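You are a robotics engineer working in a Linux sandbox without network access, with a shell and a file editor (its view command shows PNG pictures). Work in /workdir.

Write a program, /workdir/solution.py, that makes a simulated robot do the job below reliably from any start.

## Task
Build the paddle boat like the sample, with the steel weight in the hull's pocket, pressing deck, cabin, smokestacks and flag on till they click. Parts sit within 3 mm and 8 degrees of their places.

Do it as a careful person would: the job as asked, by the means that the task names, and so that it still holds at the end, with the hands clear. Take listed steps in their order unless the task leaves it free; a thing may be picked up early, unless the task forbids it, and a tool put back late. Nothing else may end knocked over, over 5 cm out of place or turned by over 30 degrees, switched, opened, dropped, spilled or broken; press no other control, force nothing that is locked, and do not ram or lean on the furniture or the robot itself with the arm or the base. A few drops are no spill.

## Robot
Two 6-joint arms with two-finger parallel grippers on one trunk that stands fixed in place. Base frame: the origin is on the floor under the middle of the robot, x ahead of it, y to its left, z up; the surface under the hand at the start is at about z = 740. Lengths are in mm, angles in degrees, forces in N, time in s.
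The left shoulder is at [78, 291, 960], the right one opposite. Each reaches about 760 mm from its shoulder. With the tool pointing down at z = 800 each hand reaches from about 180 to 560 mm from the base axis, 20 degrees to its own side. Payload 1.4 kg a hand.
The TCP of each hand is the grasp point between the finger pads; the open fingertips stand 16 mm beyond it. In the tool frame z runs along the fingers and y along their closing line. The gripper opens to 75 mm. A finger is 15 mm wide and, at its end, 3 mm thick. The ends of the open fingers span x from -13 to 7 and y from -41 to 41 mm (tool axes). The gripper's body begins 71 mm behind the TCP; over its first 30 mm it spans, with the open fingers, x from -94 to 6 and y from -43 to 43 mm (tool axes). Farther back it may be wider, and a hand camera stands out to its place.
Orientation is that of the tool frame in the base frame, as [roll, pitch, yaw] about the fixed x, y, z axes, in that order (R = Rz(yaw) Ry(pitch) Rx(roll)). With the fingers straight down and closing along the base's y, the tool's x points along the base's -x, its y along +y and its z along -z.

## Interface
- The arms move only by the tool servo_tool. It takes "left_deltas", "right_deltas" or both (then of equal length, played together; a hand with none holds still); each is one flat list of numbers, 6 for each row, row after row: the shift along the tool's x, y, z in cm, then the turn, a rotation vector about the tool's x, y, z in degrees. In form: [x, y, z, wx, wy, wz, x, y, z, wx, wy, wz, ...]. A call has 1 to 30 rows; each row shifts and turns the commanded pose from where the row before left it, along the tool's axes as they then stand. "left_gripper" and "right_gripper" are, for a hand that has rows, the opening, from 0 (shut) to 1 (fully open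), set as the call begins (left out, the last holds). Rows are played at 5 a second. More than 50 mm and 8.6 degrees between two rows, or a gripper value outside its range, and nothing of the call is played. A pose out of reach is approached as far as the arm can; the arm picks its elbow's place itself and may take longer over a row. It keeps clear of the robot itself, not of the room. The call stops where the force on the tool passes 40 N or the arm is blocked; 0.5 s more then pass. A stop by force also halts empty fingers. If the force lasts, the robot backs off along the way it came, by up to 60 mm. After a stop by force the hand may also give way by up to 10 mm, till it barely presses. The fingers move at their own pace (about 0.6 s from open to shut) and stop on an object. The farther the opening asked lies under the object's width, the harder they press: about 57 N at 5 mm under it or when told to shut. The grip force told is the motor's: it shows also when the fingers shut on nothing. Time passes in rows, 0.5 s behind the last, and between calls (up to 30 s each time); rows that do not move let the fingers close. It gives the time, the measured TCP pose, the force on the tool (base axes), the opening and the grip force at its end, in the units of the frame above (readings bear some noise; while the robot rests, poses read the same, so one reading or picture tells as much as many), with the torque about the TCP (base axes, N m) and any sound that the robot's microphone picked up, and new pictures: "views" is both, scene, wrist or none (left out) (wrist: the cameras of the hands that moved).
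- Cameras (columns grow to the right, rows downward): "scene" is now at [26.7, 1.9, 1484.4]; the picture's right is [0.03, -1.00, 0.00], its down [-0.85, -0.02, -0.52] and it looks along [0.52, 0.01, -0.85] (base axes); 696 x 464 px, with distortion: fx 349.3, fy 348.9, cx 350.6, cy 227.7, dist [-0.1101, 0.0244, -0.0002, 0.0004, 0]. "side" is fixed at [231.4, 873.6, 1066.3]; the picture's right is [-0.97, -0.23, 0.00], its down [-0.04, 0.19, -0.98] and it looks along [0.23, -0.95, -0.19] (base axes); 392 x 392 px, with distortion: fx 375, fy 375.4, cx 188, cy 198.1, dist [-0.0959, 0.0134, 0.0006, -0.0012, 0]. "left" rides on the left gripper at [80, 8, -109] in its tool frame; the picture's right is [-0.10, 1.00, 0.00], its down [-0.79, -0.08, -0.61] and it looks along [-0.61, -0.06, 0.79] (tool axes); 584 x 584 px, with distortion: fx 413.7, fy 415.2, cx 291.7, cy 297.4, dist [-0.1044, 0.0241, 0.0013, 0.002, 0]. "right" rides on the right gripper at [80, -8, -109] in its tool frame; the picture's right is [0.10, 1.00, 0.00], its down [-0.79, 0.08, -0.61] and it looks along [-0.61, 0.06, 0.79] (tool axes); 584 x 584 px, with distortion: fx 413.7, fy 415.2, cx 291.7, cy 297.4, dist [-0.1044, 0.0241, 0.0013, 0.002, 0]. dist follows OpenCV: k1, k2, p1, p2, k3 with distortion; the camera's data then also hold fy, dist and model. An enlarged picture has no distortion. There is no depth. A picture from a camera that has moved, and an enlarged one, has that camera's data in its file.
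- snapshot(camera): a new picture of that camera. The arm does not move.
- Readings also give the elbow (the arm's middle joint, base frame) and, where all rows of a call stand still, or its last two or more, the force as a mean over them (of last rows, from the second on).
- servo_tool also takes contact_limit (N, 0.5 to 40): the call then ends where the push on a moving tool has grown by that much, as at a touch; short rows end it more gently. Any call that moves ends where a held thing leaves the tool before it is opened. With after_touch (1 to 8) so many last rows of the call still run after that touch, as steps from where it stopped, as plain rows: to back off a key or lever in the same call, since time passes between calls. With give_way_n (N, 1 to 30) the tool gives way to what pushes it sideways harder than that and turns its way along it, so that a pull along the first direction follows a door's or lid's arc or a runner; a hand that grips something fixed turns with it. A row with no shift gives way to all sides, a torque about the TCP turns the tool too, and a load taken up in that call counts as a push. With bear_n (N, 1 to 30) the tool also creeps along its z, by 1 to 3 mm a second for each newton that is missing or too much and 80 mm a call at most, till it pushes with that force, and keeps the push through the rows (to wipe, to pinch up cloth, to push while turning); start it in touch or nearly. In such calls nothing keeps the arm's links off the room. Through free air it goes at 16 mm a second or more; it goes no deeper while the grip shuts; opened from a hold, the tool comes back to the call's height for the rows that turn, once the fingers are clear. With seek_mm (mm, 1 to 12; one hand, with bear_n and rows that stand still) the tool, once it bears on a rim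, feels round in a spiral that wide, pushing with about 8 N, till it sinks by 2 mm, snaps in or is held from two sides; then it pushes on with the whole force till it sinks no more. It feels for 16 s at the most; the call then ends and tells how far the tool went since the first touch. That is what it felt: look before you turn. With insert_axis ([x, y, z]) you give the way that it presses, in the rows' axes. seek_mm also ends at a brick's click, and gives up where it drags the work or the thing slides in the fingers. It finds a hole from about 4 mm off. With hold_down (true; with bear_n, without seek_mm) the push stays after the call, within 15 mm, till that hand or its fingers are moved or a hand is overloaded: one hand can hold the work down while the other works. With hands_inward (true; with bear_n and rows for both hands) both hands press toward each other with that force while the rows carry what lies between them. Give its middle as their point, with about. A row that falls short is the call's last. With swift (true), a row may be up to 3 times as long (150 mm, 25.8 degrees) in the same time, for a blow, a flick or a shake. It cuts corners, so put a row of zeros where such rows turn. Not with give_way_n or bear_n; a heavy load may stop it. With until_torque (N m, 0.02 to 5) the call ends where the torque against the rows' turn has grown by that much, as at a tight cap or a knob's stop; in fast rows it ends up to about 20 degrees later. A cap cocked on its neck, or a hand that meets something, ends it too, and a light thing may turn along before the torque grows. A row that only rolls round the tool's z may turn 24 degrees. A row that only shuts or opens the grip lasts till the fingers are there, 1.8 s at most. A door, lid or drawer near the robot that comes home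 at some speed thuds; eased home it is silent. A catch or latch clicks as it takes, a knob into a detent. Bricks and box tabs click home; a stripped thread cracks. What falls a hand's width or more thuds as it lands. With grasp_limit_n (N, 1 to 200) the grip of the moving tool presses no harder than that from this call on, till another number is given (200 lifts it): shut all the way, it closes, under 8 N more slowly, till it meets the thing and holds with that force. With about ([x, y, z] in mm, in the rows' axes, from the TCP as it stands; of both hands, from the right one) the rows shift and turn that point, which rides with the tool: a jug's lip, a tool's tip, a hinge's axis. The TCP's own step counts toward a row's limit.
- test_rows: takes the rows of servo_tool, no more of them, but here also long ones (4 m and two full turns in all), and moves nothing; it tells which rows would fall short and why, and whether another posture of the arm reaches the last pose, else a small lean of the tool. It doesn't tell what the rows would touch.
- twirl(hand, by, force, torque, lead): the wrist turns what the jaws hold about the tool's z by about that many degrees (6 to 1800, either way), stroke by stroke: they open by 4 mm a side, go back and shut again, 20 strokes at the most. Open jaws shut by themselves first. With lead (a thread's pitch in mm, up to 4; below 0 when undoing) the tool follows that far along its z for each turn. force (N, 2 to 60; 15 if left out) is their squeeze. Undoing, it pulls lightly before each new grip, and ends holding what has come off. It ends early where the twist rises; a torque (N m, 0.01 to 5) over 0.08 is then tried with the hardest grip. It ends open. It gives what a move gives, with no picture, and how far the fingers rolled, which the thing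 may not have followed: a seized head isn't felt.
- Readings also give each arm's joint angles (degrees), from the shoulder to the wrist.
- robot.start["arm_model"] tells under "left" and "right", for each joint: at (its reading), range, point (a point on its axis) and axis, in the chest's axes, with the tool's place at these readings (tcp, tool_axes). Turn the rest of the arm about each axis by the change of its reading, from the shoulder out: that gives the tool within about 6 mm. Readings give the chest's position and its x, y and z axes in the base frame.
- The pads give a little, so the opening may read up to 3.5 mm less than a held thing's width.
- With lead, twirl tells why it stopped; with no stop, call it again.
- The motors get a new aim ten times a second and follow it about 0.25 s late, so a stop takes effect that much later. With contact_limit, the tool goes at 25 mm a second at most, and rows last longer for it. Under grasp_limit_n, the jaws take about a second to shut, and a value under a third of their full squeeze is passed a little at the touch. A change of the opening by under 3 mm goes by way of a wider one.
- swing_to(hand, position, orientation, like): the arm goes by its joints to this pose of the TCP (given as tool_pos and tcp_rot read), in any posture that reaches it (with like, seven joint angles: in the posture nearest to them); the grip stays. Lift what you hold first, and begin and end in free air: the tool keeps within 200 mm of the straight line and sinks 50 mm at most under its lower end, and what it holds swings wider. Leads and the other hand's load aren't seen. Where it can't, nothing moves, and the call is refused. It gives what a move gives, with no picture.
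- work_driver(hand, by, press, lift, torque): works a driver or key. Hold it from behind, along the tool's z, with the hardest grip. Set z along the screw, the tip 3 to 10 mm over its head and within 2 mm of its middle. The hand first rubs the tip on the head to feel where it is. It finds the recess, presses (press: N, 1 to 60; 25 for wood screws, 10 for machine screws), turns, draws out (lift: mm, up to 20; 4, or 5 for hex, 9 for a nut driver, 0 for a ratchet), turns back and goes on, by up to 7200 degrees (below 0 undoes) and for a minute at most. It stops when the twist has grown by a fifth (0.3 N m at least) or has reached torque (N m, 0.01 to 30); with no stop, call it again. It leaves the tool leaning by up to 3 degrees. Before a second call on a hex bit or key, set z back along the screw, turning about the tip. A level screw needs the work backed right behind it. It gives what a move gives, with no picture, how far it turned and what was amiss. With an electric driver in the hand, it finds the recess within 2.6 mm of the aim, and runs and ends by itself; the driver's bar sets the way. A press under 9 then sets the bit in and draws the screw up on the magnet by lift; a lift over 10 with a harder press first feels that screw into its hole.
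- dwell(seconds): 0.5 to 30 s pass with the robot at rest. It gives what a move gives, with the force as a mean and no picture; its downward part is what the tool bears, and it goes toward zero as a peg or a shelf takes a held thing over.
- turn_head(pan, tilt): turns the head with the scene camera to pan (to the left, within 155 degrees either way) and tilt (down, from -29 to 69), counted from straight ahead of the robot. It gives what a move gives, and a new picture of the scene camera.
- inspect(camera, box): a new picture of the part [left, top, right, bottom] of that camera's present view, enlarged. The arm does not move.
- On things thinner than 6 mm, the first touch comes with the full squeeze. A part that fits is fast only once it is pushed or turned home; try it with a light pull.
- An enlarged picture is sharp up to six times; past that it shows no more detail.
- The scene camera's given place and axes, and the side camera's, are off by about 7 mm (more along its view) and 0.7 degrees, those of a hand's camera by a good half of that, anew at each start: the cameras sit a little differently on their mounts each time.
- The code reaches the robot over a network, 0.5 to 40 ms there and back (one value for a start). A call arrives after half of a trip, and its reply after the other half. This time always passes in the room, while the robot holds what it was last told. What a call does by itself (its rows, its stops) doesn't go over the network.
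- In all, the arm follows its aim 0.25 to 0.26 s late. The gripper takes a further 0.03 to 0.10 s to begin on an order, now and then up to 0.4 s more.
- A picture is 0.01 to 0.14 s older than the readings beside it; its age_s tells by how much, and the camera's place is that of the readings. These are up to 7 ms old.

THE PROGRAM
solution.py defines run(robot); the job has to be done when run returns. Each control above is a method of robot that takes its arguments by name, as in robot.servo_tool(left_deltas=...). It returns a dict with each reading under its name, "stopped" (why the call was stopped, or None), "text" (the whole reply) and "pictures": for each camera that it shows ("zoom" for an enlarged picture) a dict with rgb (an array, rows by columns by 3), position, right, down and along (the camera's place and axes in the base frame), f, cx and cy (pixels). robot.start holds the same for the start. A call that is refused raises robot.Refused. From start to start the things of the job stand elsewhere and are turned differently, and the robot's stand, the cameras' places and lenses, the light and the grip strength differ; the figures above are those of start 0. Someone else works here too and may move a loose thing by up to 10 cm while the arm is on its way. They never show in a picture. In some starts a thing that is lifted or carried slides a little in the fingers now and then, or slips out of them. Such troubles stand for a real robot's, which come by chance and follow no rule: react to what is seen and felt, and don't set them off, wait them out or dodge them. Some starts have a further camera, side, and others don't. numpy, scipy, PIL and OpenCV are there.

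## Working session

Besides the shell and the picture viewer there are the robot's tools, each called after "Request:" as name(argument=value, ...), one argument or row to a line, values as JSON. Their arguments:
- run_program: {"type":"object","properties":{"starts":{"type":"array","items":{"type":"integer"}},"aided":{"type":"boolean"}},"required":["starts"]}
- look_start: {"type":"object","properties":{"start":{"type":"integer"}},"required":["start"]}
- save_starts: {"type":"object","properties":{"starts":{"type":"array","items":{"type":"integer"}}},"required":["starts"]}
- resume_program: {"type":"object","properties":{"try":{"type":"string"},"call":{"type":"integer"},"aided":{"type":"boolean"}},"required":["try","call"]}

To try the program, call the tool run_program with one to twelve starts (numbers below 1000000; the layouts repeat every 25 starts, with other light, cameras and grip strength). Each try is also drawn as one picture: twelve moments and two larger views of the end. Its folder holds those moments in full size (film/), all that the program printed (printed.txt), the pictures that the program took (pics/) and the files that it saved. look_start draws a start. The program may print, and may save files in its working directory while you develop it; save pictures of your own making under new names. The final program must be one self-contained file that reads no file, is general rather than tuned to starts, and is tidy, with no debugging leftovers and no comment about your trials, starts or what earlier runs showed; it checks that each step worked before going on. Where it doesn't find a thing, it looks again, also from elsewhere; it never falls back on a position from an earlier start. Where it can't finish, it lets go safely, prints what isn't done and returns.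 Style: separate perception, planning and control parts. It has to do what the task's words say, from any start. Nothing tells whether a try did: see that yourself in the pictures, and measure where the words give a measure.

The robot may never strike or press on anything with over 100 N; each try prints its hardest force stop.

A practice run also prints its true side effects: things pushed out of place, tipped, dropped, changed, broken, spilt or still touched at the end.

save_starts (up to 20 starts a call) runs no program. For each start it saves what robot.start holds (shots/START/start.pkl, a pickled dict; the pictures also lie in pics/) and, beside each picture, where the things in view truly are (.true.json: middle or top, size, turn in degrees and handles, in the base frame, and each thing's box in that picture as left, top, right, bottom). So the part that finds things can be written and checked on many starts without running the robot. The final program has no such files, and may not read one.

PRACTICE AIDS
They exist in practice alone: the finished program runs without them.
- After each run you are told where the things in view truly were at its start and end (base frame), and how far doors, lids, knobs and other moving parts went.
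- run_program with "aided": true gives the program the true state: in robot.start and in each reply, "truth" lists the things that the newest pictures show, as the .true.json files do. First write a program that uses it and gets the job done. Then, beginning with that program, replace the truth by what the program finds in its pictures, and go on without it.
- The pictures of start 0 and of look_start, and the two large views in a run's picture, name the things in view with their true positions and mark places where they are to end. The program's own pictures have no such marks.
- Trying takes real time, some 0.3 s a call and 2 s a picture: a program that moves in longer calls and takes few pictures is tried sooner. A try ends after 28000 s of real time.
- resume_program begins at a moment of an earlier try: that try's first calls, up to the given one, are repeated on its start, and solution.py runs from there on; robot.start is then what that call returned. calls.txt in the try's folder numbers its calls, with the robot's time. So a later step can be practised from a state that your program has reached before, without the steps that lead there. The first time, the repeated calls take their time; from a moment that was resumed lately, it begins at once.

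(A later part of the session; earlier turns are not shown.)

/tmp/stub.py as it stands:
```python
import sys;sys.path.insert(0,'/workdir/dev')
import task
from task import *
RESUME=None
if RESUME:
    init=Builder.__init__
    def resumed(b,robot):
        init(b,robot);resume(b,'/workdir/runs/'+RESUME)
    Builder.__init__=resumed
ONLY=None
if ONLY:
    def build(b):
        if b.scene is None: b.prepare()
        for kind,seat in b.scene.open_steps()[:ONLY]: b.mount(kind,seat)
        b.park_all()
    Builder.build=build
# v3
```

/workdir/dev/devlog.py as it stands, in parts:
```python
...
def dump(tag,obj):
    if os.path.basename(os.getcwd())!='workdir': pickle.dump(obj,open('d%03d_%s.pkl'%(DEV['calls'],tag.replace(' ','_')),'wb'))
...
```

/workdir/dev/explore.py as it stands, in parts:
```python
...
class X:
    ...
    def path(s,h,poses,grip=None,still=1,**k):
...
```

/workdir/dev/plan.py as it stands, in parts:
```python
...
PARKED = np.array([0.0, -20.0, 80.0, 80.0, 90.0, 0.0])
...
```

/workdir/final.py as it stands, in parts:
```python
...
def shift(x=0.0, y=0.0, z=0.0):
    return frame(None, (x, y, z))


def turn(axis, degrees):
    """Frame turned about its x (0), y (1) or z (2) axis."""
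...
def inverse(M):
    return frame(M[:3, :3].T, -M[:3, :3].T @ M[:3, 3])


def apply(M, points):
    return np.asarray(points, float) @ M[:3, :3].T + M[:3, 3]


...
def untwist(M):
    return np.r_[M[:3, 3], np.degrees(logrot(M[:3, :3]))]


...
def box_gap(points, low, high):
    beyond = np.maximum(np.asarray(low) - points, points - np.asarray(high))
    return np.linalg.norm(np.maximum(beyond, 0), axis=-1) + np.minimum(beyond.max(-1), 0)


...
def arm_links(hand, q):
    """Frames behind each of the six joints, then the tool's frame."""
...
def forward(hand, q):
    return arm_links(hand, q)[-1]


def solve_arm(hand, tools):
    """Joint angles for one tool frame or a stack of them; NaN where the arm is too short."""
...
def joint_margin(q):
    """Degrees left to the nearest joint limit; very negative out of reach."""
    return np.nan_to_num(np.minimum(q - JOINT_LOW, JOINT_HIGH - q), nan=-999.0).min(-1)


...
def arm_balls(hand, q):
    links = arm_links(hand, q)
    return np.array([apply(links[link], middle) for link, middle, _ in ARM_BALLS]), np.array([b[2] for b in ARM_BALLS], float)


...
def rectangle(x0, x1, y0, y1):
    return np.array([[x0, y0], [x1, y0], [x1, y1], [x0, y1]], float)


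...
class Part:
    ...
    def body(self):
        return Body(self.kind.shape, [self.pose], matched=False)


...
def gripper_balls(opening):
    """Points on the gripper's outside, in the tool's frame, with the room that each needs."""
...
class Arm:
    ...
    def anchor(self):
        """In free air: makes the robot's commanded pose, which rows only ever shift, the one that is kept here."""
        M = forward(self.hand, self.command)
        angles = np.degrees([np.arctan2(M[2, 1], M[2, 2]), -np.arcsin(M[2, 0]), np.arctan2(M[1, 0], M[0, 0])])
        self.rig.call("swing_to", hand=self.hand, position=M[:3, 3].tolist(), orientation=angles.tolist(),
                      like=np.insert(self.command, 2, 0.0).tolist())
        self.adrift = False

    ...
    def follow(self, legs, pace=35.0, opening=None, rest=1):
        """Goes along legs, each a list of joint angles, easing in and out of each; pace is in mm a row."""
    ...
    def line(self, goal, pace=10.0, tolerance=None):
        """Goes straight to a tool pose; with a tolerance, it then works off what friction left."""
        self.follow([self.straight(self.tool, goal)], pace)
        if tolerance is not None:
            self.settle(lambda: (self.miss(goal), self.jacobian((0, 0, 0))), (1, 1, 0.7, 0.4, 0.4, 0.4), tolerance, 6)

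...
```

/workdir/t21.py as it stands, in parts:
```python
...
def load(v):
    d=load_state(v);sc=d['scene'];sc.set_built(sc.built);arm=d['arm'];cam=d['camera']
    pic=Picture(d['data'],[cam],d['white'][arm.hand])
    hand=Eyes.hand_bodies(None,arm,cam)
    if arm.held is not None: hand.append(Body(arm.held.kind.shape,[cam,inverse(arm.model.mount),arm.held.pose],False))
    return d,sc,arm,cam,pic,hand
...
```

```bash
cd /workdir; grep -e PLAN -e SETBACK -e ">>" -e route runs/048_start263/log.txt | grep -v taken | grep -B4 -A1 SETBACK | cut -c1-420 | head -50
```

```text
255   394 route 1 32.00
258   396 PLAN smokestack right 0.18 final True w 19 43.00 43.00 [ 308.9 -127.    13.4] tilt [0.6 0. ]
258   396 route 2 32.00
259   404 >> right hand out of reach, approached as far as the arm can: row 30 (row 30: the arm would meet the robot's body; short by 10.0 mm and 3.0 degrees)
259   404 SETBACK Setback('a row was out of reach') 
259   404 route 1 32.00
261   409 PLAN smokestack right 0.58 final True w 19 43.00 43.00 [ 308.9 -127.    13.4] tilt [0.6 0. ]
261   409 route 1 32.00
262   415 >> right hand out of reach, approached as far as the arm can: row 21 (row 21: the arm would meet the robot's body; short by 5.0 mm and 1.0 degrees)
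262   415 SETBACK Setback('a row was out of reach') 
262   415 route 2 32.00
264   422 PLAN smokestack right 0.98 final True w 19 43.00 43.00 [ 308.9 -127.    13.4] tilt [0.6 0. ]
264   422 route 1 32.00
265   427 >> right hand out of reach, approached as far as the arm can: row 21 (row 21: the arm would meet the robot's body; short by 5.0 mm and 1.0 degrees)
265   427 SETBACK Setback('a row was out of reach') 
265   427 route 2 32.00
267   434 PLAN smokestack right 1.01 final True w 19 43.00 43.00 [ 308.9 -127.    13.4] tilt [19.7 20. ]
267   434 route 1 32.00
268   438 >> right hand out of reach, approached as far as the arm can: row 15 (row 15: the arm would meet the robot's body; short by 3.0 mm and 0.0 degrees)
268   438 SETBACK Setback('a row was out of reach') 
268   438 route 1 32.00
270   443 PLAN smokestack right 1.38 final True w 19 43.00 43.00 [ 308.9 -127.    13.4] tilt [0.6 0. ]
270   443 route 1 32.00
271   448 >> right hand out of reach, approached as far as the arm can: row 21 (row 21: the arm would meet the robot's body; short by 4.0 mm and 1.0 degrees)
271   448 SETBACK Setback('a row was out of reach') 
271   448 route 2 32.00
273   456 PLAN smokestack right 1.41 final True w 19 43.00 43.00 [ 308.9 -127.    13.4] tilt [19.7 20. ]
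273   456 route 1 32.00
274   460 >> right hand out of reach, approached as far as the arm can: row 16 (row 16: the arm would meet the robot's body; short by 11.0 mm and 1.0 degrees)
274   460 SETBACK Setback('a row was out of reach') 
274   460 route 1 32.00
```

```bash
cd /workdir; cat > solution.py <<'E'
import sys;sys.path.insert(0,'/workdir/dev')
from task import *
import pickle
def run(robot):
    rig=Rig(robot)
    for arm in rig.arms.values():
        arm.follow([[PARKED]], opening=43.0); arm.anchor()
    rng=np.random.default_rng(0);out=[]
    arm=rig.arms['right']
    while len(out)<900:
        p=np.array([rng.uniform(90,330),rng.uniform(-600,-150),rng.uniform(765,860)])
        T=shift(*p)@turn(2,rng.uniform(-180,180))@turn(1,rng.uniform(-40,45))@turn(0,rng.uniform(-12,12))@TOOL_DOWN
        q=solve_arm('right',T)
        if joint_margin(q)<3: continue
        pts,rad=gripper_balls(43)
        g=(box_gap(apply(T,pts),STAND[::2],STAND[1::2])-rad).min()
        if not -5<g<75: continue
        row=untwist(inverse(forward('right',arm.command))@T)*[.1,.1,.1,1,1,1]
        try: t=robot.test_rows(right_deltas=row.tolist())['text']
        except robot.Refused as e: t='REF '+str(e)
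        out.append((T,q,g,t))
        if len(out)<12: print(p.round(),round(g),t[:400])
    pickle.dump(out,open('body.pkl','wb'))
E
```

```text
(no output)
```

Request:
run_program(
  starts=[263],
)

```text
start 263: the program ran to its end; ended at 33 s after 904 calls; force stops 0; side effects: none; picture: runs/049_start263/film.png
truly, at the start (base frame, mm): steel weight middle [515.0, -70.0, 745.0], turned 43.0 degrees; paddle wheel axle middle [699.0, -81.0, 770.0], turned 31.0 degrees; orange life ring middle [190.0, -546.0, 757.0], turned 0.0 degrees; white deck middle [669.0, -303.0, 764.0], turned 19.0 degrees; yellow cabin middle [446.0, -196.0, 768.0], turned -3.0 degrees; red smokestack middle [176.0, -460.0, 765.0], turned -74.0 degrees; red smokestack middle [361.0, -303.0, 765.0], turned -111.0 degrees; green flag middle [241.0, -388.0, 775.0], turned 89.0 degrees; blue hull middle [482.0, -331.0, 766.0], turned -135.0 degrees; boat work board middle [472.0, -330.0, 750.0], turned -135.0 degrees; sample boat middle [355.0, -557.0, 793.0], turned -135.0 degrees
truly, at the end (base frame, mm): steel weight middle [515.0, -70.0, 745.0], turned 43.0 degrees; paddle wheel axle middle [699.0, -81.0, 770.0], turned 31.0 degrees; orange life ring middle [190.0, -546.0, 757.0], turned 0.0 degrees; white deck middle [669.0, -303.0, 764.0], turned 19.0 degrees; yellow cabin middle [446.0, -196.0, 768.0], turned -3.0 degrees; red smokestack middle [176.0, -460.0, 765.0], turned -74.0 degrees; red smokestack middle [361.0, -303.0, 765.0], turned -111.0 degrees; green flag middle [241.0, -388.0, 775.0], turned 89.0 degrees
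[ 243. -479.  769.] 30 right hand would fall short: row 1 (row 1: the arm would meet the robot's body; short by 87.0 mm and 34.0 degrees; no clear posture reaches the last pose from here; it does with the tool turned by [13.0, 1.0, 7.0] degrees about the base axes)
[ 162. -410.  768.] -2 right hand would fall short: row 1 (row 1: the arm would meet the robot's body; short by 108.0 mm and 34.0 degrees; no clear posture reaches the last pose from here)
[ 255. -425.  778.] 47 every row is in reach
[ 207. -200.  854.] 13 every row is in reach
[ 196. -170.  812.] 5 every row is in reach
[ 318. -393.  837.] 70 every row is in reach
[ 313. -164.  766.] 51 every row is in reach
[ 282. -184.  790.] 12 every row is in reach
[ 272. -369.  853.] 3 right hand would fall short: row 1 (row 1: the arm would meet the robot's body; short by 5.0 mm and 2.0 degrees; no clear posture reaches the last pose from here; it does with the tool turned by [12.0, 5.0, 8.0] degrees about the base axes)
[ 300. -387.  852.] 54 every row is in reach
[ 252. -457.  833.] 51 every row is in reach
```

```bash
cd /workdir; cp /tmp/stub.py solution.py; cat > t33.py <<'E'
import sys,pickle;sys.path.insert(0,'dev')
from task import *
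out=pickle.load(open('runs/049_start263/body.pkl','rb'))
import collections
def cls(t):
    if 'every row' in t: return 0
    if "robot's body" in t and 'no clear posture' in t: return 2
    return 1
print(collections.Counter(re.sub(r'[-\d.]+','N',t)[:170] for *_,t in out).most_common(8))
y=np.array([cls(t) for *_,t in out])
g=np.array([o[2] for o in out]);P=np.array([o[0][:3,3] for o in out])
for lo in range(-5,75,10):
    m=(g>=lo)&(g<lo+10);print(lo,[int((y[m]==k).sum()) for k in range(3)])
import matplotlib
E
python t33.py 2>&1 | cut -c1-1500; cat >> t33.py <<'E'
E
sed -i '/matplotlib/d' t33.py; cat >> t33.py <<'E'
im=np.full((900,700,3),255,np.uint8)
def px(p): return (int((p[0]+0)*1.6),int((p[1]+650)*1.6))
cv2.rectangle(im,px((0,-385)),px((157,-100)),(0,0,0),1)
for (T,q,gg,t),k in zip(out,y):
    if gg>8:
        c=[(0,170,0),(200,120,0),(0,0,255)][k]
        cv2.circle(im,px(T[:3,3]),3,c,-1);cv2.line(im,px(T[:3,3]),px(apply(T,[12,0,0])),c,1)
cv2.imwrite('v/a.png',im)
E
python t33.py >/dev/null
```

```text
[('every row is in reach', 702), ("right hand would fall short: row N (row N: the arm would meet the robot's body; short by N mm and N degrees; no clear posture reaches the last pose from here)", 94), ("right hand would fall short: row N (row N: the arm would meet the robot's body; short by N mm and N degrees; no clear posture reaches the last pose from here; it does wit", 80), ("right hand would fall short: row N (row N: the arm would meet the robot's body; short by N mm and N degrees; another posture of the arm reaches the last pose)", 19), ('right hand would fall short: row N (row N: joint N at its end (N is at the shoulder); short by N mm and N degrees; no clear posture reaches the last pose from here; it do', 4), ('right hand would fall short: row N (row N: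 joint N at its end (N is at the shoulder); short by N mm and N degrees; another posture of the arm reaches the last pose)', 1)]
-5 [55, 3, 62]
5 [71, 3, 51]
15 [93, 3, 30]
25 [83, 2, 14]
35 [84, 2, 12]
45 [98, 5, 4]
55 [116, 5, 1]
65 [102, 1, 0]
Traceback (most recent call last):
  File "/workdir/t33.py", line 14, in <module>
    import matplotlib
ModuleNotFoundError: No module named 'matplotlib'
```

View /workdir/v/a.png

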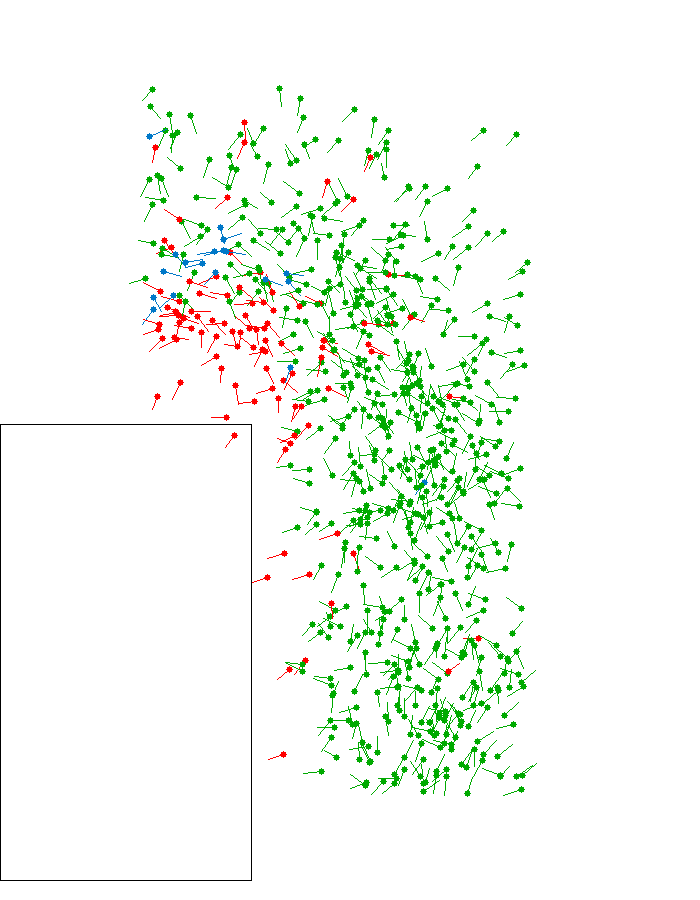

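```bash
cd /workdir; cat > t34.py <<'E'
import sys,pickle;sys.path.insert(0,'dev')
from task import *
out=[o for o in pickle.load(open('runs/049_start263/body.pkl','rb')) if 'every row' in o[3] or ("robot's body" in o[3] and 'no clear' in o[3])]
y=np.array(['every' not in o[3] for o in out])
pts,rad=gripper_balls(43)
G=np.array([apply(o[0],pts) for o in out])
B=np.array([arm_balls('right',o[1])[0] for o in out]);S=arm_balls('right',out[0][1])[1]
def gaps(lo,hi):
    g=(box_gap(G.reshape(-1,3),lo,hi).reshape(G.shape[:2])-rad).min(1)
    b=(box_gap(B.reshape(-1,3),lo,hi).reshape(B.shape[:2])-S)[:,5:].min(1)
    return g,b
res=[]
for xm in (140,150,157,165,175):
  for ym in (385,400,415,430,445,460):
    for zl in (835,850,865,880):
      for zh in (915,930,960):
        g,b=gaps((-400,-ym,zl),(xm,ym,zh))
        e=min((int((((g<t)|(b<u))!=y).sum()),t,u) for t in (-10,-5,0,5,10,15) for u in (-99,-20,-10,0,10))
        res.append((e,xm,ym,zl,zh))
for r in sorted(res)[:12]: print(r)
(e,t,u),xm,ym,zl,zh=sorted(res)[0]
g,b=gaps((-400,-ym,zl),(xm,ym,zh))
for k in np.where(((g<t)|(b<u))!=y)[0]:
    if y[k]: print(y[k],out[k][0][:3,3],'g %.0f b %.0f'%(g[k],b[k]),out[k][1])
E
python t34.py | cut -c1-150 | head -60; grep -n "STAND" dev/*.py | cut -c1-170
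```

```text
((96, -5, 0), 157, 430, 835, 915)
((100, -5, 0), 150, 430, 835, 915)
((101, -10, 0), 150, 445, 835, 915)
((104, 0, 10), 140, 430, 835, 915)
((104, 0, 10), 150, 415, 835, 915)
((105, -10, -99), 157, 445, 835, 915)
((107, -10, -99), 165, 445, 835, 915)
((107, -5, 10), 157, 415, 835, 915)
((107, 10, 10), 140, 415, 835, 915)
((108, -5, 0), 157, 430, 850, 915)
((110, -10, 0), 165, 430, 835, 915)
((110, -5, 10), 150, 430, 850, 915)
True [ 247.2 -188.8  771.2] g -2 b 26 [ 36.8   7.7 151.   16.3  83.  -83.2]
True [ 165.9 -430.5  811.9] g 16 b 66 [-29.4  26.4 128.8  50.9 107.1 -17.6]
True [ 163.8 -431.6  831.1] g -1 b 25 [-58.1   2.5 139.8  42.1  85.7   7.9]
True [ 109.6 -455.3  857.8] g -3 b 35 [-108.1   17.5  134.    59.    65.6   41.7]
True [ 197.7 -402.9  786.8] g -3 b 22 [  6.9  16.6 157.1  18.1 120.4 -65.9]
True [ 182.7 -416.4  805.5] g 8 b 53 [-51.2  26.7 125.9  51.5  84.8  10. ]
True [ 190.7 -237.   847.7] g 7 b 67 [ -2.   11.9 136.3  57.1  77.1  45.6]
True [ 231.8 -551.9  773.4] g -1 b 55 [-51.5  14.5 147.6 -12.9 101.2  13.5]
True [ 141.4 -389.2  803.9] g 1 b 53 [-25.3  33.  130.9  54.2 101.3 -18. ]
True [ 160.1 -444.4  805.6] g 15 b 76 [-72.   34.4 120.6  57.2  78.   21.8]
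True [ 148.6 -433.1  821.9] g -5 b 66 [-30.2  36.5 122.1  62.8 107.6 -28.8]
True [ 171.2 -456.1  805. ] g -4 b 25 [-36.5   7.  144.   36.8  95.7 -77.9]
True [ 202.7 -437.3  818. ] g 3 b 20 [-57.3   7.1 138.7  43.9  89.1  80.9]
True [ 170.6 -407.4  802.3] g 7 b 59 [-33.1  25.2 130.2  49.2  96.3 -14.7]
True [ 150.4 -442.3  829.2] g 8 b 79 [-72.5  33.  118.3  64.1  77.5  10. ]
True [ 200.1 -482.6  777.4] g -4 b 3 [-13.7  27.8 165.5 -23.  132.4 -98.1]
True [ 165.3 -444.5  825.5] g 0 b 47 [-39.6  15.3 131.4  50.9  94.2 -46.7]
True [ 193.8 -264.1  821.7] g -5 b 32 [-20.2   5.7 149.   39.6  69.   29.6]
True [ 193.7 -291.2  836.2] g 21 b 68 [ -7.5   6.  139.4  49.8  83.8  10.9]
True [ 218.9 -229.7  839.1] g -1 b 20 [ 50.2  20.4 129.8  57.  106.5 -45.2]
True [ 193.  -384.3  827.7] g -3 b 41 [-32.1  -0.1 142.9  40.9  94.2  15. ]
True [ 166.8 -428.2  801.9] g -1 b 31 [-66.3  15.2 138.5  39.1  80.   23.9]
True [ 153.5 -293.   793.2] g -3 b 43 [  7.5  18.6 144.4  41.6  90.6  -4.5]
True [ 166.9 -289.2  815.2] g 5 b 70 [ -6.4  26.8 133.5  55.   85.1  11. ]
True [ 181.7 -372.6  822.1] g 13 b 82 [  1.5  32.8 129.5  57.3 112.8 -15.9]
True [ 183.2 -224.3  840.8] g -2 b 50 [ 42.3  32.5 119.6  68.7  94.5 -18.4]
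True [ 191.9 -232.3  809.2] g -2 b 21 [ 32.8   3.1 145.7  40.8  82.7 -55.2]
True [ 158.2 -432.9  770.3] g -3 b 46 [-22.7  28.4 140.2  34.6 107.6 -54.8]
True [ 191.5 -182.8  810.2] g -3 b 26 [ 50.1  23.5 126.9  51.   92.3 -25.8]
True [ 219.4 -211.4  773. ] g -3 b 28 [ 40.7  17.8 140.7  33.7  88.6 -67.9]
True [ 126.2 -442.1  799.6] g 12 b 81 [-70.   43.7 114.   65.   88.7  13.3]
True [ 159.1 -399.1  828.1] g -2 b 65 [-29.8  29.  125.5  61.3  98.3 -17.3]
True [ 138.4 -419.5  802.4] g 8 b 64 [-72.5  41.7 119.6  62.   79.    9.4]
True [ 187.4 -458.4  768. ] g 9 b 21 [ -51.8   18.5  138.5   38.7   75.4 -110.8]
True [ 201.9 -319.9  781.2] g -4 b 16 [ 10.2  -1.1 159.   24.7  91.3 -68.7]
True [ 184.2 -377.8  832.4] g 9 b 68 [-34.2  26.6 123.8  61.8  86.4  -6.6]
True [ 191.2 -182.9  767.5] g 5 b 23 [ 54.7  42.9 118.   52.8  98.1 -21.3]
True [ 104.7 -457.8  765.2] g 4 b 38 [-105.1   32.3  137.8   34.8   70.6   44.4]
True [ 177.  -178.2  834.2] g 4 b 84 [ 20.2  27.8 125.6  59.8  71.5  30.6]
True [ 201.1 -426.5  803.2] g -1 b 32 [-44.    7.8 140.8  33.5  96.1  34.6]
True [ 181.2 -231.5  812.1] g 9 b 63 [ -5.2  24.9 137.9  47.9  69.1  29.2]
True [ 184.8 -396.   825.8] g 2 b 56 [-48.9  32.6 119.8  64.1  84.9  22. ]
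True [ 173.9 -328.6  839.1] g -5 b 69 [-22.8  26.8 127.8  63.8  87.   11.7]
True [ 173.9 -401.2  794.9] g -3 b 44 [-70.   40.1 125.3  54.4  68.3  15.4]
True [ 207.  -272.9  771.1] g 7 b 16 [-33.7  30.5 147.   29.   63.9  51.9]
True [ 157.8 -460.1  840.1] g 4 b 61 [-43.6  20.8 123.5  58.9  97.4 -38.4]
True [ 197.5 -372.7  802.2] g 3 b 29 [ 17.9  21.4 148.8  34.9 118.8 -54.4]
True [ 112.1 -448.6  853.7] g -1 b 87 [-74.5  32.8 114.4  73.1  87.1   2.5]
dev/models.py:8:STAND = (-400.0, 157.0, -385.0, 385.0, 865.0, 915.0)    # the robot's own plate, in the base frame
dev/plan.py:5:STANDOFF = 45.0         # how far behind its grasp a hand stops to look
dev/plan.py:12:OWN_BODY = ((np.array(STAND[::2]) - 8.0, np.array(STAND[1::2]) + 8.0), ((-80, -70, 900), (75, 70, 1560)))
dev/plan.py:188:    q = np.array([arm.model.rough_joints(M) for M in (tools, tools @ shift(z=-STANDOFF), shift(z=rise) @ tools)])
dev/plan.py:291:            for back in (0.0, 8.0, 20.0, STANDOFF):
dev/plan.py:300:        eye = tool @ shift(z=0.0 if seated else -STANDOFF) @ arm.model.mount[:, 3]
dev/scene.py:123:        shape.slab(rectangle(*STAND[:4]), *STAND[4:], GREY)
dev/task.py:124:        if self.scene.hidden(part, arm.model.eye(arm.joints(tool(STANDOFF)))) > HIDDEN / 2:
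dev/task.py:127:        self.travel(arm, arm.joints(tool(STANDOFF)), transfer.pick.opening)
dev/task.py:128:        for back in (STANDOFF - 12.0, 0.0):
dev/task.py:137:            arm.line(tool(STANDOFF), pace=8.0)
dev/task.py:266:        arm.line(arm.tool @ shift(z=-STANDOFF), pace=8.0)
dev/task.py:333:            arm.line(arm.tool @ shift(z=-STANDOFF / 2))
dev/task.py:401:                    arm.line(arm.tool @ shift(z=-STANDOFF), pace=8.0)
```

```bash
cd /workdir; cat > t35.py <<'E'
import sys,pickle;sys.path.insert(0,'dev')
from task import *
out=[o for o in pickle.load(open('runs/049_start263/body.pkl','rb')) if 'every row' in o[3] or ("robot's body" in o[3] and 'no clear' in o[3])]
y=np.array(['every' not in o[3] for o in out]);print(len(y),y.sum())
L=np.array([arm_links('right',o[1]) for o in out])
cands=[(6,(x,yy,z)) for x in range(-120,121,20) for yy in (0,) for z in range(-260,21,20)]
cands+=[(6,(x,yy,z)) for x in (-80,-40,0,40) for yy in (-50,50) for z in range(-160,-30,40)]
cands+=[(3,(x,0,z)) for x in range(-40,141,20) for z in (0,-40,-74,-100)]+[(2,(x,0,z)) for x in range(120,281,40) for z in (0,30,60)]
P=np.array([L[:,l,:3,:3]@np.array(p,float)+L[:,l,:3,3] for l,p in cands])
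def seg(P,a,b):
    a,b=np.array(a,float),np.array(b,float);t=np.clip((P-a)@(b-a)/((b-a)@(b-a)),0,1);return np.linalg.norm(P-a-t[...,None]*(b-a),axis=-1)
bodies={'box':lambda P:box_gap(P.reshape(-1,3),STAND[::2],STAND[1::2]).reshape(P.shape[:2]),
 'root':lambda P:seg(P,(60,-300,915),(60,-300,1000)),
 'rootlow':lambda P:seg(P,(60,-300,860),(60,-300,960))}
for x in (0,30,60):
    for z in (860,890,920,960):
        for e in (250,300,350): bodies['bar %d %d %d'%(x,z,e)]=(lambda P,x=x,z=z,e=e:seg(P,(x,-e,z),(x,e,z)))
D={n:f(P) for n,f in bodies.items()}
covered=np.zeros(len(y),bool)
for it in range(7):
    best=(0,)
    for n,d in D.items():
        for k in range(len(cands)):
            o=np.argsort(d[k]);gain=np.cumsum(np.where(covered[o],0,np.where(y[o],1,-2)))
            j=gain.argmax()
            if gain[j]>best[0]: best=(gain[j],n,k,d[k][o[j]])
    if len(best)==1: break
    covered|=D[best[1]][best[2]]<=best[3]
    print(best[0],best[1],cands[best[2]],'%.0f'%best[3],'missed',(y&~covered).sum(),'false',(~y&covered).sum())
E
python t35.py
```

```text
876 174
80 bar 30 860 350 (6, (-20, 0, -40)) 180 missed 74 false 10
16 bar 60 860 350 (6, (0, 0, -200)) 169 missed 56 false 11
10 bar 60 860 350 (6, (-60, 0, -100)) 159 missed 42 false 13
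5 bar 60 860 350 (6, (-20, 0, -100)) 157 missed 37 false 13
5 bar 60 960 300 (6, (20, 0, -20)) 156 missed 32 false 13
3 bar 30 860 350 (6, (120, 0, -180)) 87 missed 29 false 13
2 bar 0 920 350 (6, (20, 0, 0)) 181 missed 27 false 13
```

```bash
cd /workdir; cat > t36.py <<'E'
import sys,pickle;sys.path.insert(0,'dev')
from task import *
out=[o for o in pickle.load(open('runs/049_start263/body.pkl','rb')) if 'every row' in o[3] or ("robot's body" in o[3] and 'no clear' in o[3])]
y=np.array(['every' not in o[3] for o in out])
L=np.array([arm_links('right',o[1]) for o in out])
# params: box xm,ym,zl,zh ; balls (link,x,z,r)
balls=[(6,0,0,20),(6,-10,-45,35),(6,-44,-90,50),(6,-44,-150,50),(6,80,-115,25),(3,20,-74,42),(3,95,-74,34),(2,245,60,45)]
links=[b[0] for b in balls]
x=np.r_[157,420,835,915,np.ravel([b[1:] for b in balls])].astype(float)
def gapf(x):
    B=x[4:].reshape(-1,3)
    P=np.array([L[:,l,:3,0]*b[0]+L[:,l,:3,2]*b[1]+L[:,l,:3,3] for l,b in zip(links,B)])
    return box_gap(P.reshape(-1,3),(-400,-x[1],x[2]),(x[0],x[1],x[3])).reshape(P.shape[:2])-B[:,2:]
def loss(x):
    g=gapf(x).min(0);return np.log1p(np.exp(np.clip(np.where(y,g,-g)/4,-30,30))).sum()+((x-x0)**2).sum()/3000
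from scipy.optimize import minimize
best=None
for zl in (600,780,835):
    x0=x.copy();x0[2]=zl
    r=minimize(loss,x0,method='L-BFGS-B',options=dict(eps=0.05,maxiter=300))
    G=gapf(r.x);g=G.min(0);print(round(r.fun),'missed',(y&(g>0)).sum(),'false',(~y&(g<0)).sum(),r.x[:4],r.x[4:].reshape(-1,3).round().tolist(),np.bincount(G.argmin(0)[y]))
E
python t36.py
```

```text
57 missed 10 false 6 [152.  423.3 600.  850.4] [[-11.0, -16.0, 48.0], [-15.0, -54.0, 60.0], [-67.0, -77.0, 60.0], [-44.0, -150.0, 49.0], [79.0, -128.0, 35.0], [20.0, -74.0, 42.0], [95.0, -74.0, 34.0], [245.0, 60.0, 45.0]] [79 48 22  1 24]
56 missed 10 false 6 [151.7 423.  774.9 852.1] [[-10.0, -14.0, 47.0], [-16.0, -54.0, 60.0], [-67.0, -78.0, 60.0], [-45.0, -151.0, 49.0], [78.0, -129.0, 35.0], [20.0, -74.0, 42.0], [95.0, -74.0, 34.0], [245.0, 60.0, 45.0]] [75 51 23  1 24]
67 missed 15 false 12 [147.3 418.4 808.  863.8] [[-10.0, -11.0, 49.0], [7.0, -25.0, 37.0], [-33.0, -71.0, 71.0], [-46.0, -147.0, 53.0], [71.0, -142.0, 40.0], [20.0, -74.0, 42.0], [95.0, -74.0, 34.0], [245.0, 60.0, 45.0]] [68  9 71  2 24]
```

```bash
cd /workdir; cat > solution.py <<'E'
import sys;sys.path.insert(0,'/workdir/dev')
from task import *
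import pickle
B=np.array([[-10,0,-14,47],[-16,0,-54,60],[-67,0,-78,60],[-45,0,-151,49],[78,0,-129,35.]])
def run(robot):
    rig=Rig(robot)
    rng=np.random.default_rng(1);out=[]
    for n,(hand,opening) in enumerate((('right',43.),('right',75.),('left',20.))):
        arm=rig.arms[hand];arm.follow([[PARKED]], opening=opening); arm.anchor()
        while len(out)<(900,1300,1600)[n]:
            p=np.array([rng.uniform(110,300),-SIDE[hand]*rng.uniform(250,560),rng.uniform(748,900)])
            T=shift(*p)@turn(2,rng.uniform(-180,180))@turn(1,rng.uniform(-35,45))@turn(0,rng.uniform(-5,5))@TOOL_DOWN
            g=(box_gap(apply(T,B[:,:3]),(-400,-423,0),(152,423,852))-B[:,3]).min()
            if not -14<g<18: continue
            q=solve_arm(hand,T)
            if joint_margin(q)<3: continue
            row=untwist(inverse(forward(hand,arm.command))@T)*[.1,.1,.1,1,1,1]
            try: t=robot.test_rows(**{hand+'_deltas':row.tolist()})['text']
            except robot.Refused as e: t='REF '+str(e)
            out.append((T,q,g,t,hand,opening))
    pickle.dump(out,open('body.pkl','wb'))
E
```

```text
(no output)
```

Request:
run_program(
  starts=[263],
)

```text
start 263: the program ran to its end; ended at 55 s after 1606 calls; force stops 0; side effects: none; picture: runs/050_start263/film.png
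truly, at the start (base frame, mm): steel weight middle [515.0, -70.0, 745.0], turned 43.0 degrees; paddle wheel axle middle [699.0, -81.0, 770.0], turned 31.0 degrees; orange life ring middle [190.0, -546.0, 757.0], turned 0.0 degrees; white deck middle [669.0, -303.0, 764.0], turned 19.0 degrees; yellow cabin middle [446.0, -196.0, 768.0], turned -3.0 degrees; red smokestack middle [176.0, -460.0, 765.0], turned -74.0 degrees; red smokestack middle [361.0, -303.0, 765.0], turned -111.0 degrees; green flag middle [241.0, -388.0, 775.0], turned 89.0 degrees; blue hull middle [482.0, -331.0, 766.0], turned -135.0 degrees; boat work board middle [472.0, -330.0, 750.0], turned -135.0 degrees; sample boat middle [355.0, -557.0, 793.0], turned -135.0 degrees
truly, at the end (base frame, mm): steel weight middle [515.0, -70.0, 745.0], turned 43.0 degrees; paddle wheel axle middle [699.0, -81.0, 770.0], turned 31.0 degrees; orange life ring middle [190.0, -546.0, 757.0], turned 0.0 degrees; white deck middle [669.0, -303.0, 764.0], turned 19.0 degrees; yellow cabin middle [446.0, -196.0, 768.0], turned -3.0 degrees; red smokestack middle [176.0, -460.0, 765.0], turned -74.0 degrees; red smokestack middle [361.0, -303.0, 765.0], turned -111.0 degrees; green flag middle [241.0, -388.0, 775.0], turned 89.0 degrees; blue hull middle [482.0, -331.0, 766.0], turned -135.0 degrees
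```

```bash
cd /workdir; cp /tmp/stub.py solution.py; cat > t36.py <<'E'
import sys,pickle;sys.path.insert(0,'dev')
from task import *
from scipy.optimize import minimize
ALL=[o+('right',43.) for o in pickle.load(open('runs/049_start263/body.pkl','rb'))]+pickle.load(open('runs/050_start263/body.pkl','rb'))
ALL=[o for o in ALL if 'every row' in o[3] or ("robot's body" in o[3] and 'no clear' in o[3])]
for op in (20,43,75):
    S=[o for o in ALL if o[5]==op]
    print(op,len(S),np.mean(['every' not in o[3] for o in S]))
out=ALL
y=np.array(['every' not in o[3] for o in out]);T=np.array([o[0] for o in out]);OP=np.array([o[5] for o in out])
# balls x, y0 (+ k*opening/2), z, r
balls=np.array([(-5,0,0,15),(-10,0,-25,20),(-16,0,-54,25),(-5,20,-80,25),(-70,20,-80,25),(-45,0,-151,40),(78,0,-129,25)],float)
finger=np.array([1,1,1,0,0,0,0.])
def gapf(x):
    B=x[4:].reshape(-1,4);G=[]
    for b,f in zip(B,finger):
        g=[]
        for s in (-1,1):
            P=T[:,:3,0]*b[0]+T[:,:3,1]*(s*(b[1]+f*K*OP/2))[:,None]+T[:,:3,2]*b[2]+T[:,:3,3]
            g.append(box_gap(P,(-400,-x[1],x[2]),(x[0],x[1],x[3]))-b[3])
        G.append(np.minimum(*g))
    return np.array(G)
def loss(x):
    g=gapf(x).min(0);return np.log1p(np.exp(np.clip(np.where(y,g,-g)/2.5,-30,30))).sum()+((x-x0)**2).sum()/3000
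for K in (0,1):
    x0=np.r_[165,435,600,865,balls.ravel()]
    if K==0: x0[4:].reshape(-1,4)[:3,1]=20
    r=minimize(loss,x0,method='L-BFGS-B',options=dict(eps=0.05,maxiter=150))
    G=gapf(r.x);g=G.min(0);print(K,round(r.fun),'missed',(y&(g>0)).sum(),'false',(~y&(g<0)).sum(),r.x[:4],r.x[4:].reshape(-1,4).round().tolist(),np.bincount(G.argmin(0)[y]),'worst',np.sort(g[y])[-12:],np.sort(g[~y])[:6])
    bad=np.argsort(-np.where(y,g,-99))[:8]
    for k in bad: print('   ',T[k,:3,3],T[k,:3,2].round(2).tolist(),T[k,:3,0].round(2).tolist(),out[k][1],g[k].round())
E
time python t36.py | cut -c1-420
```

```text
20 266 0.36466165413533835
43 1707 0.3157586408904511
75 371 0.7223719676549866
0 846 missed 164 false 169 [147.1 418.3 600.  863.5] [[17.0, 17.0, 25.0, 3.0], [-2.0, 14.0, -18.0, 39.0], [-28.0, 26.0, -60.0, 42.0], [-4.0, 37.0, -71.0, 34.0], [-71.0, 40.0, -71.0, 30.0], [-41.0, -2.0, -153.0, 35.0], [78.0, 0.0, -140.0, 35.0]] [152 346  68 162  93   1  82] worst [12.2 12.4 12.5 12.6 12.9 13.3 13.4 13.6 13.8 15.  16.8 19.4] [-15.9 -14.4 -13.4 -13.3 -12.5 -12.3]
    [ 210.6 -316.5  855.3] [0.18, -0.08, -0.98] [-0.93, 0.3, -0.2] [ -6.  -22.6 150.7  41.   93.2  11.6] 19.0
    [ 204.3 -326.9  861. ] [0.28, 0.0, -0.96] [-0.96, -0.02, -0.28] [-10.5 -30.9 153.7  41.4  87.1 -11.2] 17.0
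    [ 263.3 -346.3  795.7] [0.03, -0.14, -0.99] [0.48, -0.87, 0.14] [   5.    -0.6  155.3   24.1   98.3 -113.8] 15.0
    [ 187.5 -315.5  882.2] [0.13, 0.1, -0.99] [-0.97, -0.19, -0.14] [ -8.9 -27.1 146.7  54.   83.4 -19.7] 14.0
    [ 133.1 -483.7  797.5] [0.14, -0.16, -0.98] [-0.33, 0.92, -0.2] [-72.2  -0.  150.2  18.6  84.9  -1.8] 14.0
    [ 126.3 -470.2  877. ] [-0.01, -0.52, -0.85] [-0.05, 0.85, -0.52] [-59.7 -36.8 155.3  34.  106.   23.6] 13.0
    [ 201.2 -352.   838.1] [0.14, 0.02, -0.99] [-0.99, 0.09, -0.13] [-20.1 -15.6 151.   37.7  86.2 -14.8] 13.0
    [ 254.  -349.5  763.2] [-0.07, -0.28, -0.96] [0.48, 0.83, -0.28] [-11.8   7.6 153.8  19.4 107.  108. ] 13.0
1 646 missed 123 false 131 [145.  415.8 600.  863.9] [[22.0, -12.0, 28.0, 2.0], [-0.0, -10.0, -17.0, 40.0], [-23.0, -8.0, -72.0, 60.0], [-7.0, 27.0, -80.0, 27.0], [-85.0, 48.0, -69.0, 19.0], [-41.0, 3.0, -153.0, 36.0], [75.0, -0.0, -143.0, 39.0]] [121 370 261   0  66   1  85] worst [11.3 11.6 11.9 12.1 12.1 12.5 12.8 13.2 13.6 14.4 16.3 19.8] [-12.8 -11.5 -11.5 -11.3 -10.5 -10.3]
    [ 210.6 -316.5  855.3] [0.18, -0.08, -0.98] [-0.93, 0.3, -0.2] [ -6.  -22.6 150.7  41.   93.2  11.6] 20.0
    [ 204.3 -326.9  861. ] [0.28, 0.0, -0.96] [-0.96, -0.02, -0.28] [-10.5 -30.9 153.7  41.4  87.1 -11.2] 16.0
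    [ 263.3 -346.3  795.7] [0.03, -0.14, -0.99] [0.48, -0.87, 0.14] [   5.    -0.6  155.3   24.1   98.3 -113.8] 14.0
    [ 133.1 -483.7  797.5] [0.14, -0.16, -0.98] [-0.33, 0.92, -0.2] [-72.2  -0.  150.2  18.6  84.9  -1.8] 14.0
    [ 201.2 -352.   838.1] [0.14, 0.02, -0.99] [-0.99, 0.09, -0.13] [-20.1 -15.6 151.   37.7  86.2 -14.8] 13.0
    [ 126.3 -470.2  877. ] [-0.01, -0.52, -0.85] [-0.05, 0.85, -0.52] [-59.7 -36.8 155.3  34.  106.   23.6] 13.0
    [ 187.5 -315.5  882.2] [0.13, 0.1, -0.99] [-0.97, -0.19, -0.14] [ -8.9 -27.1 146.7  54.   83.4 -19.7] 13.0
    [ 254.  -349.5  763.2] [-0.07, -0.28, -0.96] [0.48, 0.83, -0.28] [-11.8   7.6 153.8  19.4 107.  108. ] 12.0
real	0m40.679s
user	0m59.047s
sys	0m0.067s
```

```bash
cd /workdir; cat > t37.py <<'E'
import sys,pickle;sys.path.insert(0,'dev')
from task import *
from scipy.optimize import minimize
ALL=[o+('right',43.) for o in pickle.load(open('runs/049_start263/body.pkl','rb'))]+pickle.load(open('runs/050_start263/body.pkl','rb'))
out=[o for o in ALL if 'every row' in o[3] or ("robot's body" in o[3] and 'no clear' in o[3])]
y=np.array(['every' not in o[3] for o in out]);T=np.array([o[0] for o in out]);OP=np.array([o[5] for o in out])
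def pts(o):
    p,r=gripper_balls(int(o[5]));P=apply(o[0],p);P[:,1]=-np.abs(P[:,1]);return P
P=np.array([pts(o) for o in out]).astype(np.float32);rad=gripper_balls(43)[1]
p0=gripper_balls(43)[0];nf=int((rad==0).sum())
group=np.r_[np.where(p0[:nf,2]>-22,0,1),[2]*27,[3]*27,4]
A=np.array([arm_balls(o[4],o[1])[0][7:] for o in out]);A[...,1]=-np.abs(A[...,1])
P=np.concatenate([P,A],1);group=np.r_[group,[5,5,6,6,7]];rad=np.r_[rad,arm_balls('right',out[0][1])[1][7:]]
def gapf(x):
    F=P.reshape(-1,3)
    g1=box_gap(F,(-400,-x[1],x[2]),(x[0],x[1],x[3])).reshape(P.shape[:2])
    r=np.hypot(P[...,0]-60,P[...,1]+300)-x[4];h=np.maximum(P[...,2]-x[5],860-P[...,2])
    g2=np.hypot(np.maximum(r,0),np.maximum(h,0))+np.minimum(np.maximum(r,h),0)
    m=rad+x[6]+np.r_[0,x[7:]][group]
    return g1-m,g2-m
def loss(x):
    g=np.minimum(*gapf(x)).min(1);return np.log1p(np.exp(np.clip(np.where(y,g,-g)/2.5,-30,30))).sum()+((x-x0)**2).sum()/3000
x0=np.r_[145,415,600,865,55,1000,25,np.zeros(7)]
r=minimize(loss,x0,method='L-BFGS-B',options=dict(eps=0.1,maxiter=40))
G1,G2=gapf(r.x);g=np.minimum(G1,G2).min(1)
print(round(r.fun),'missed',(y&(g>0)).sum(),'false',(~y&(g<0)).sum(),r.x,np.bincount(group[np.minimum(G1,G2).argmin(1)[y]]),(G2.min(1)<G1.min(1))[y].sum(),'worst',np.sort(g[y])[-12:],np.sort(g[~y])[:6])
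for op in (20,43,75): m=OP==op;print(op,(y&(g>0))[m].sum(),(~y&(g<0))[m].sum())
for k in np.argsort(-np.where(y,g,-99))[:8]: print('   ',T[k,:3,3],out[k][1],g[k].round(),OP[k],out[k][3][75:120])
for k in np.argsort(np.where(~y,g,99))[:8]: print(' ok',T[k,:3,3],out[k][1],g[k].round(),OP[k],group[np.minimum(G1,G2)[k].argmin()],P[k,np.minimum(G1,G2)[k].argmin()])
E
time python t37.py | cut -c1-420
```

```text
309 missed 57 false 54 [ 152.2  426.1  600.   849.5   49.7 1007.3   10.6    3.4  -31.    -5.5  -13.2   -0.    -0.    -2.3] [262 441   0  51 127   1   1  21] 248 worst [ 4.9  5.1  5.6  5.6  5.9  6.8  7.1  7.6  9.5  9.7 10.7 11.4] [-15.3 -15.3 -12.6 -10.9 -10.9 -10.8]
20 13 12
43 36 29
75 8 13
    [ 133.1 -483.7  797.5] [-72.2  -0.  150.2  18.6  84.9  -1.8] 11.0 43.0 ody; short by 191.0 mm and 32.0 degrees; no c
    [199.6 457.7 783.5] [-64.7   7.6 149.5  21.5  84.5  78.7] 11.0 20.0 dy; short by 8.0 mm and 3.0 degrees; no clear
    [ 193.7 -291.2  836.2] [ -7.5   6.  139.4  49.8  83.8  10.9] 10.0 43.0 ody; short by 25.0 mm and 4.0 degrees; no cle
    [ 219.3 -437.5  814.7] [-45.3 -12.9 157.8  11.6  78.3 -23.5] 9.0 43.0 ody; short by 3.0 mm and 0.0 degrees; no clea
    [ 119.2 -522.5  793.3] [-64.9  -1.6 156.6   4.5 115.1  48.7] 8.0 43.0 ody; short by 28.0 mm and 7.0 degrees; no cle
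    [ 138.4 -331.7  884.9] [-20.3   7.  135.3  69.9  92.    4.1] 7.0 43.0 ody; short by 10.0 mm and 2.0 degrees; no cle
    [140.4 317.8 883.4] [ -9.2   6.1 136.2  69.2  91.6  -0.1] 7.0 20.0 dy; short by 23.0 mm and 5.0 degrees; no clea
    [250.2 349.  761.7] [ -8.9   1.7 164.1  -3.9 108.1  51.7] 6.0 20.0 dy; short by 41.0 mm and 6.0 degrees; no clea
 ok [ 148.1 -302.6  883.4] [-46.4  12.7 139.7  69.   73.9  22.1] -15.0 75.0 0 [ 105.1 -299.7  878.1]
 ok [ 203.6 -396.7  874. ] [   8.1  -39.8  165.1   45.9  118.3 -106.2] -15.0 75.0 1 [ 105.  -317.9  879.4]
 ok [ 225.5 -314.1  855.8] [  29.   -31.7  161.9   44.9  108.4 -106. ] -13.0 75.0 1 [ 107.  -279.7  882.6]
 ok [ 183.  -395.6  753.6] [ -6.4  42.3 131.3  39.  112.2 -26.9] -11.0 75.0 0 [ 151.9 -367.2  743.2]
 ok [192.9 312.8 853.3] [ -4.7 -15.2 147.4  47.3  85.5 -20. ] -11.0 20.0 4 [ 105.2 -345.6  970.8]
 ok [ 155.2 -460.   753.3] [-41.7  37.9 126.1  39.8 103.1 -25.4] -11.0 75.0 0 [ 152.  -420.8  741.2]
 ok [ 156.6 -464.1  749.9] [-41.5  52.1 111.1  55.  105.7 -19.2] -9.0 75.0 0 [ 153.5 -423.9  741.8]
 ok [ 203.  -292.1  837. ] [ 12.8 -21.5 155.2  37.   92.  -24.3] -8.0 43.0 3 [  92.  -336.6  980.5]
real	0m53.541s
user	0m53.044s
sys	0m2.999s
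```

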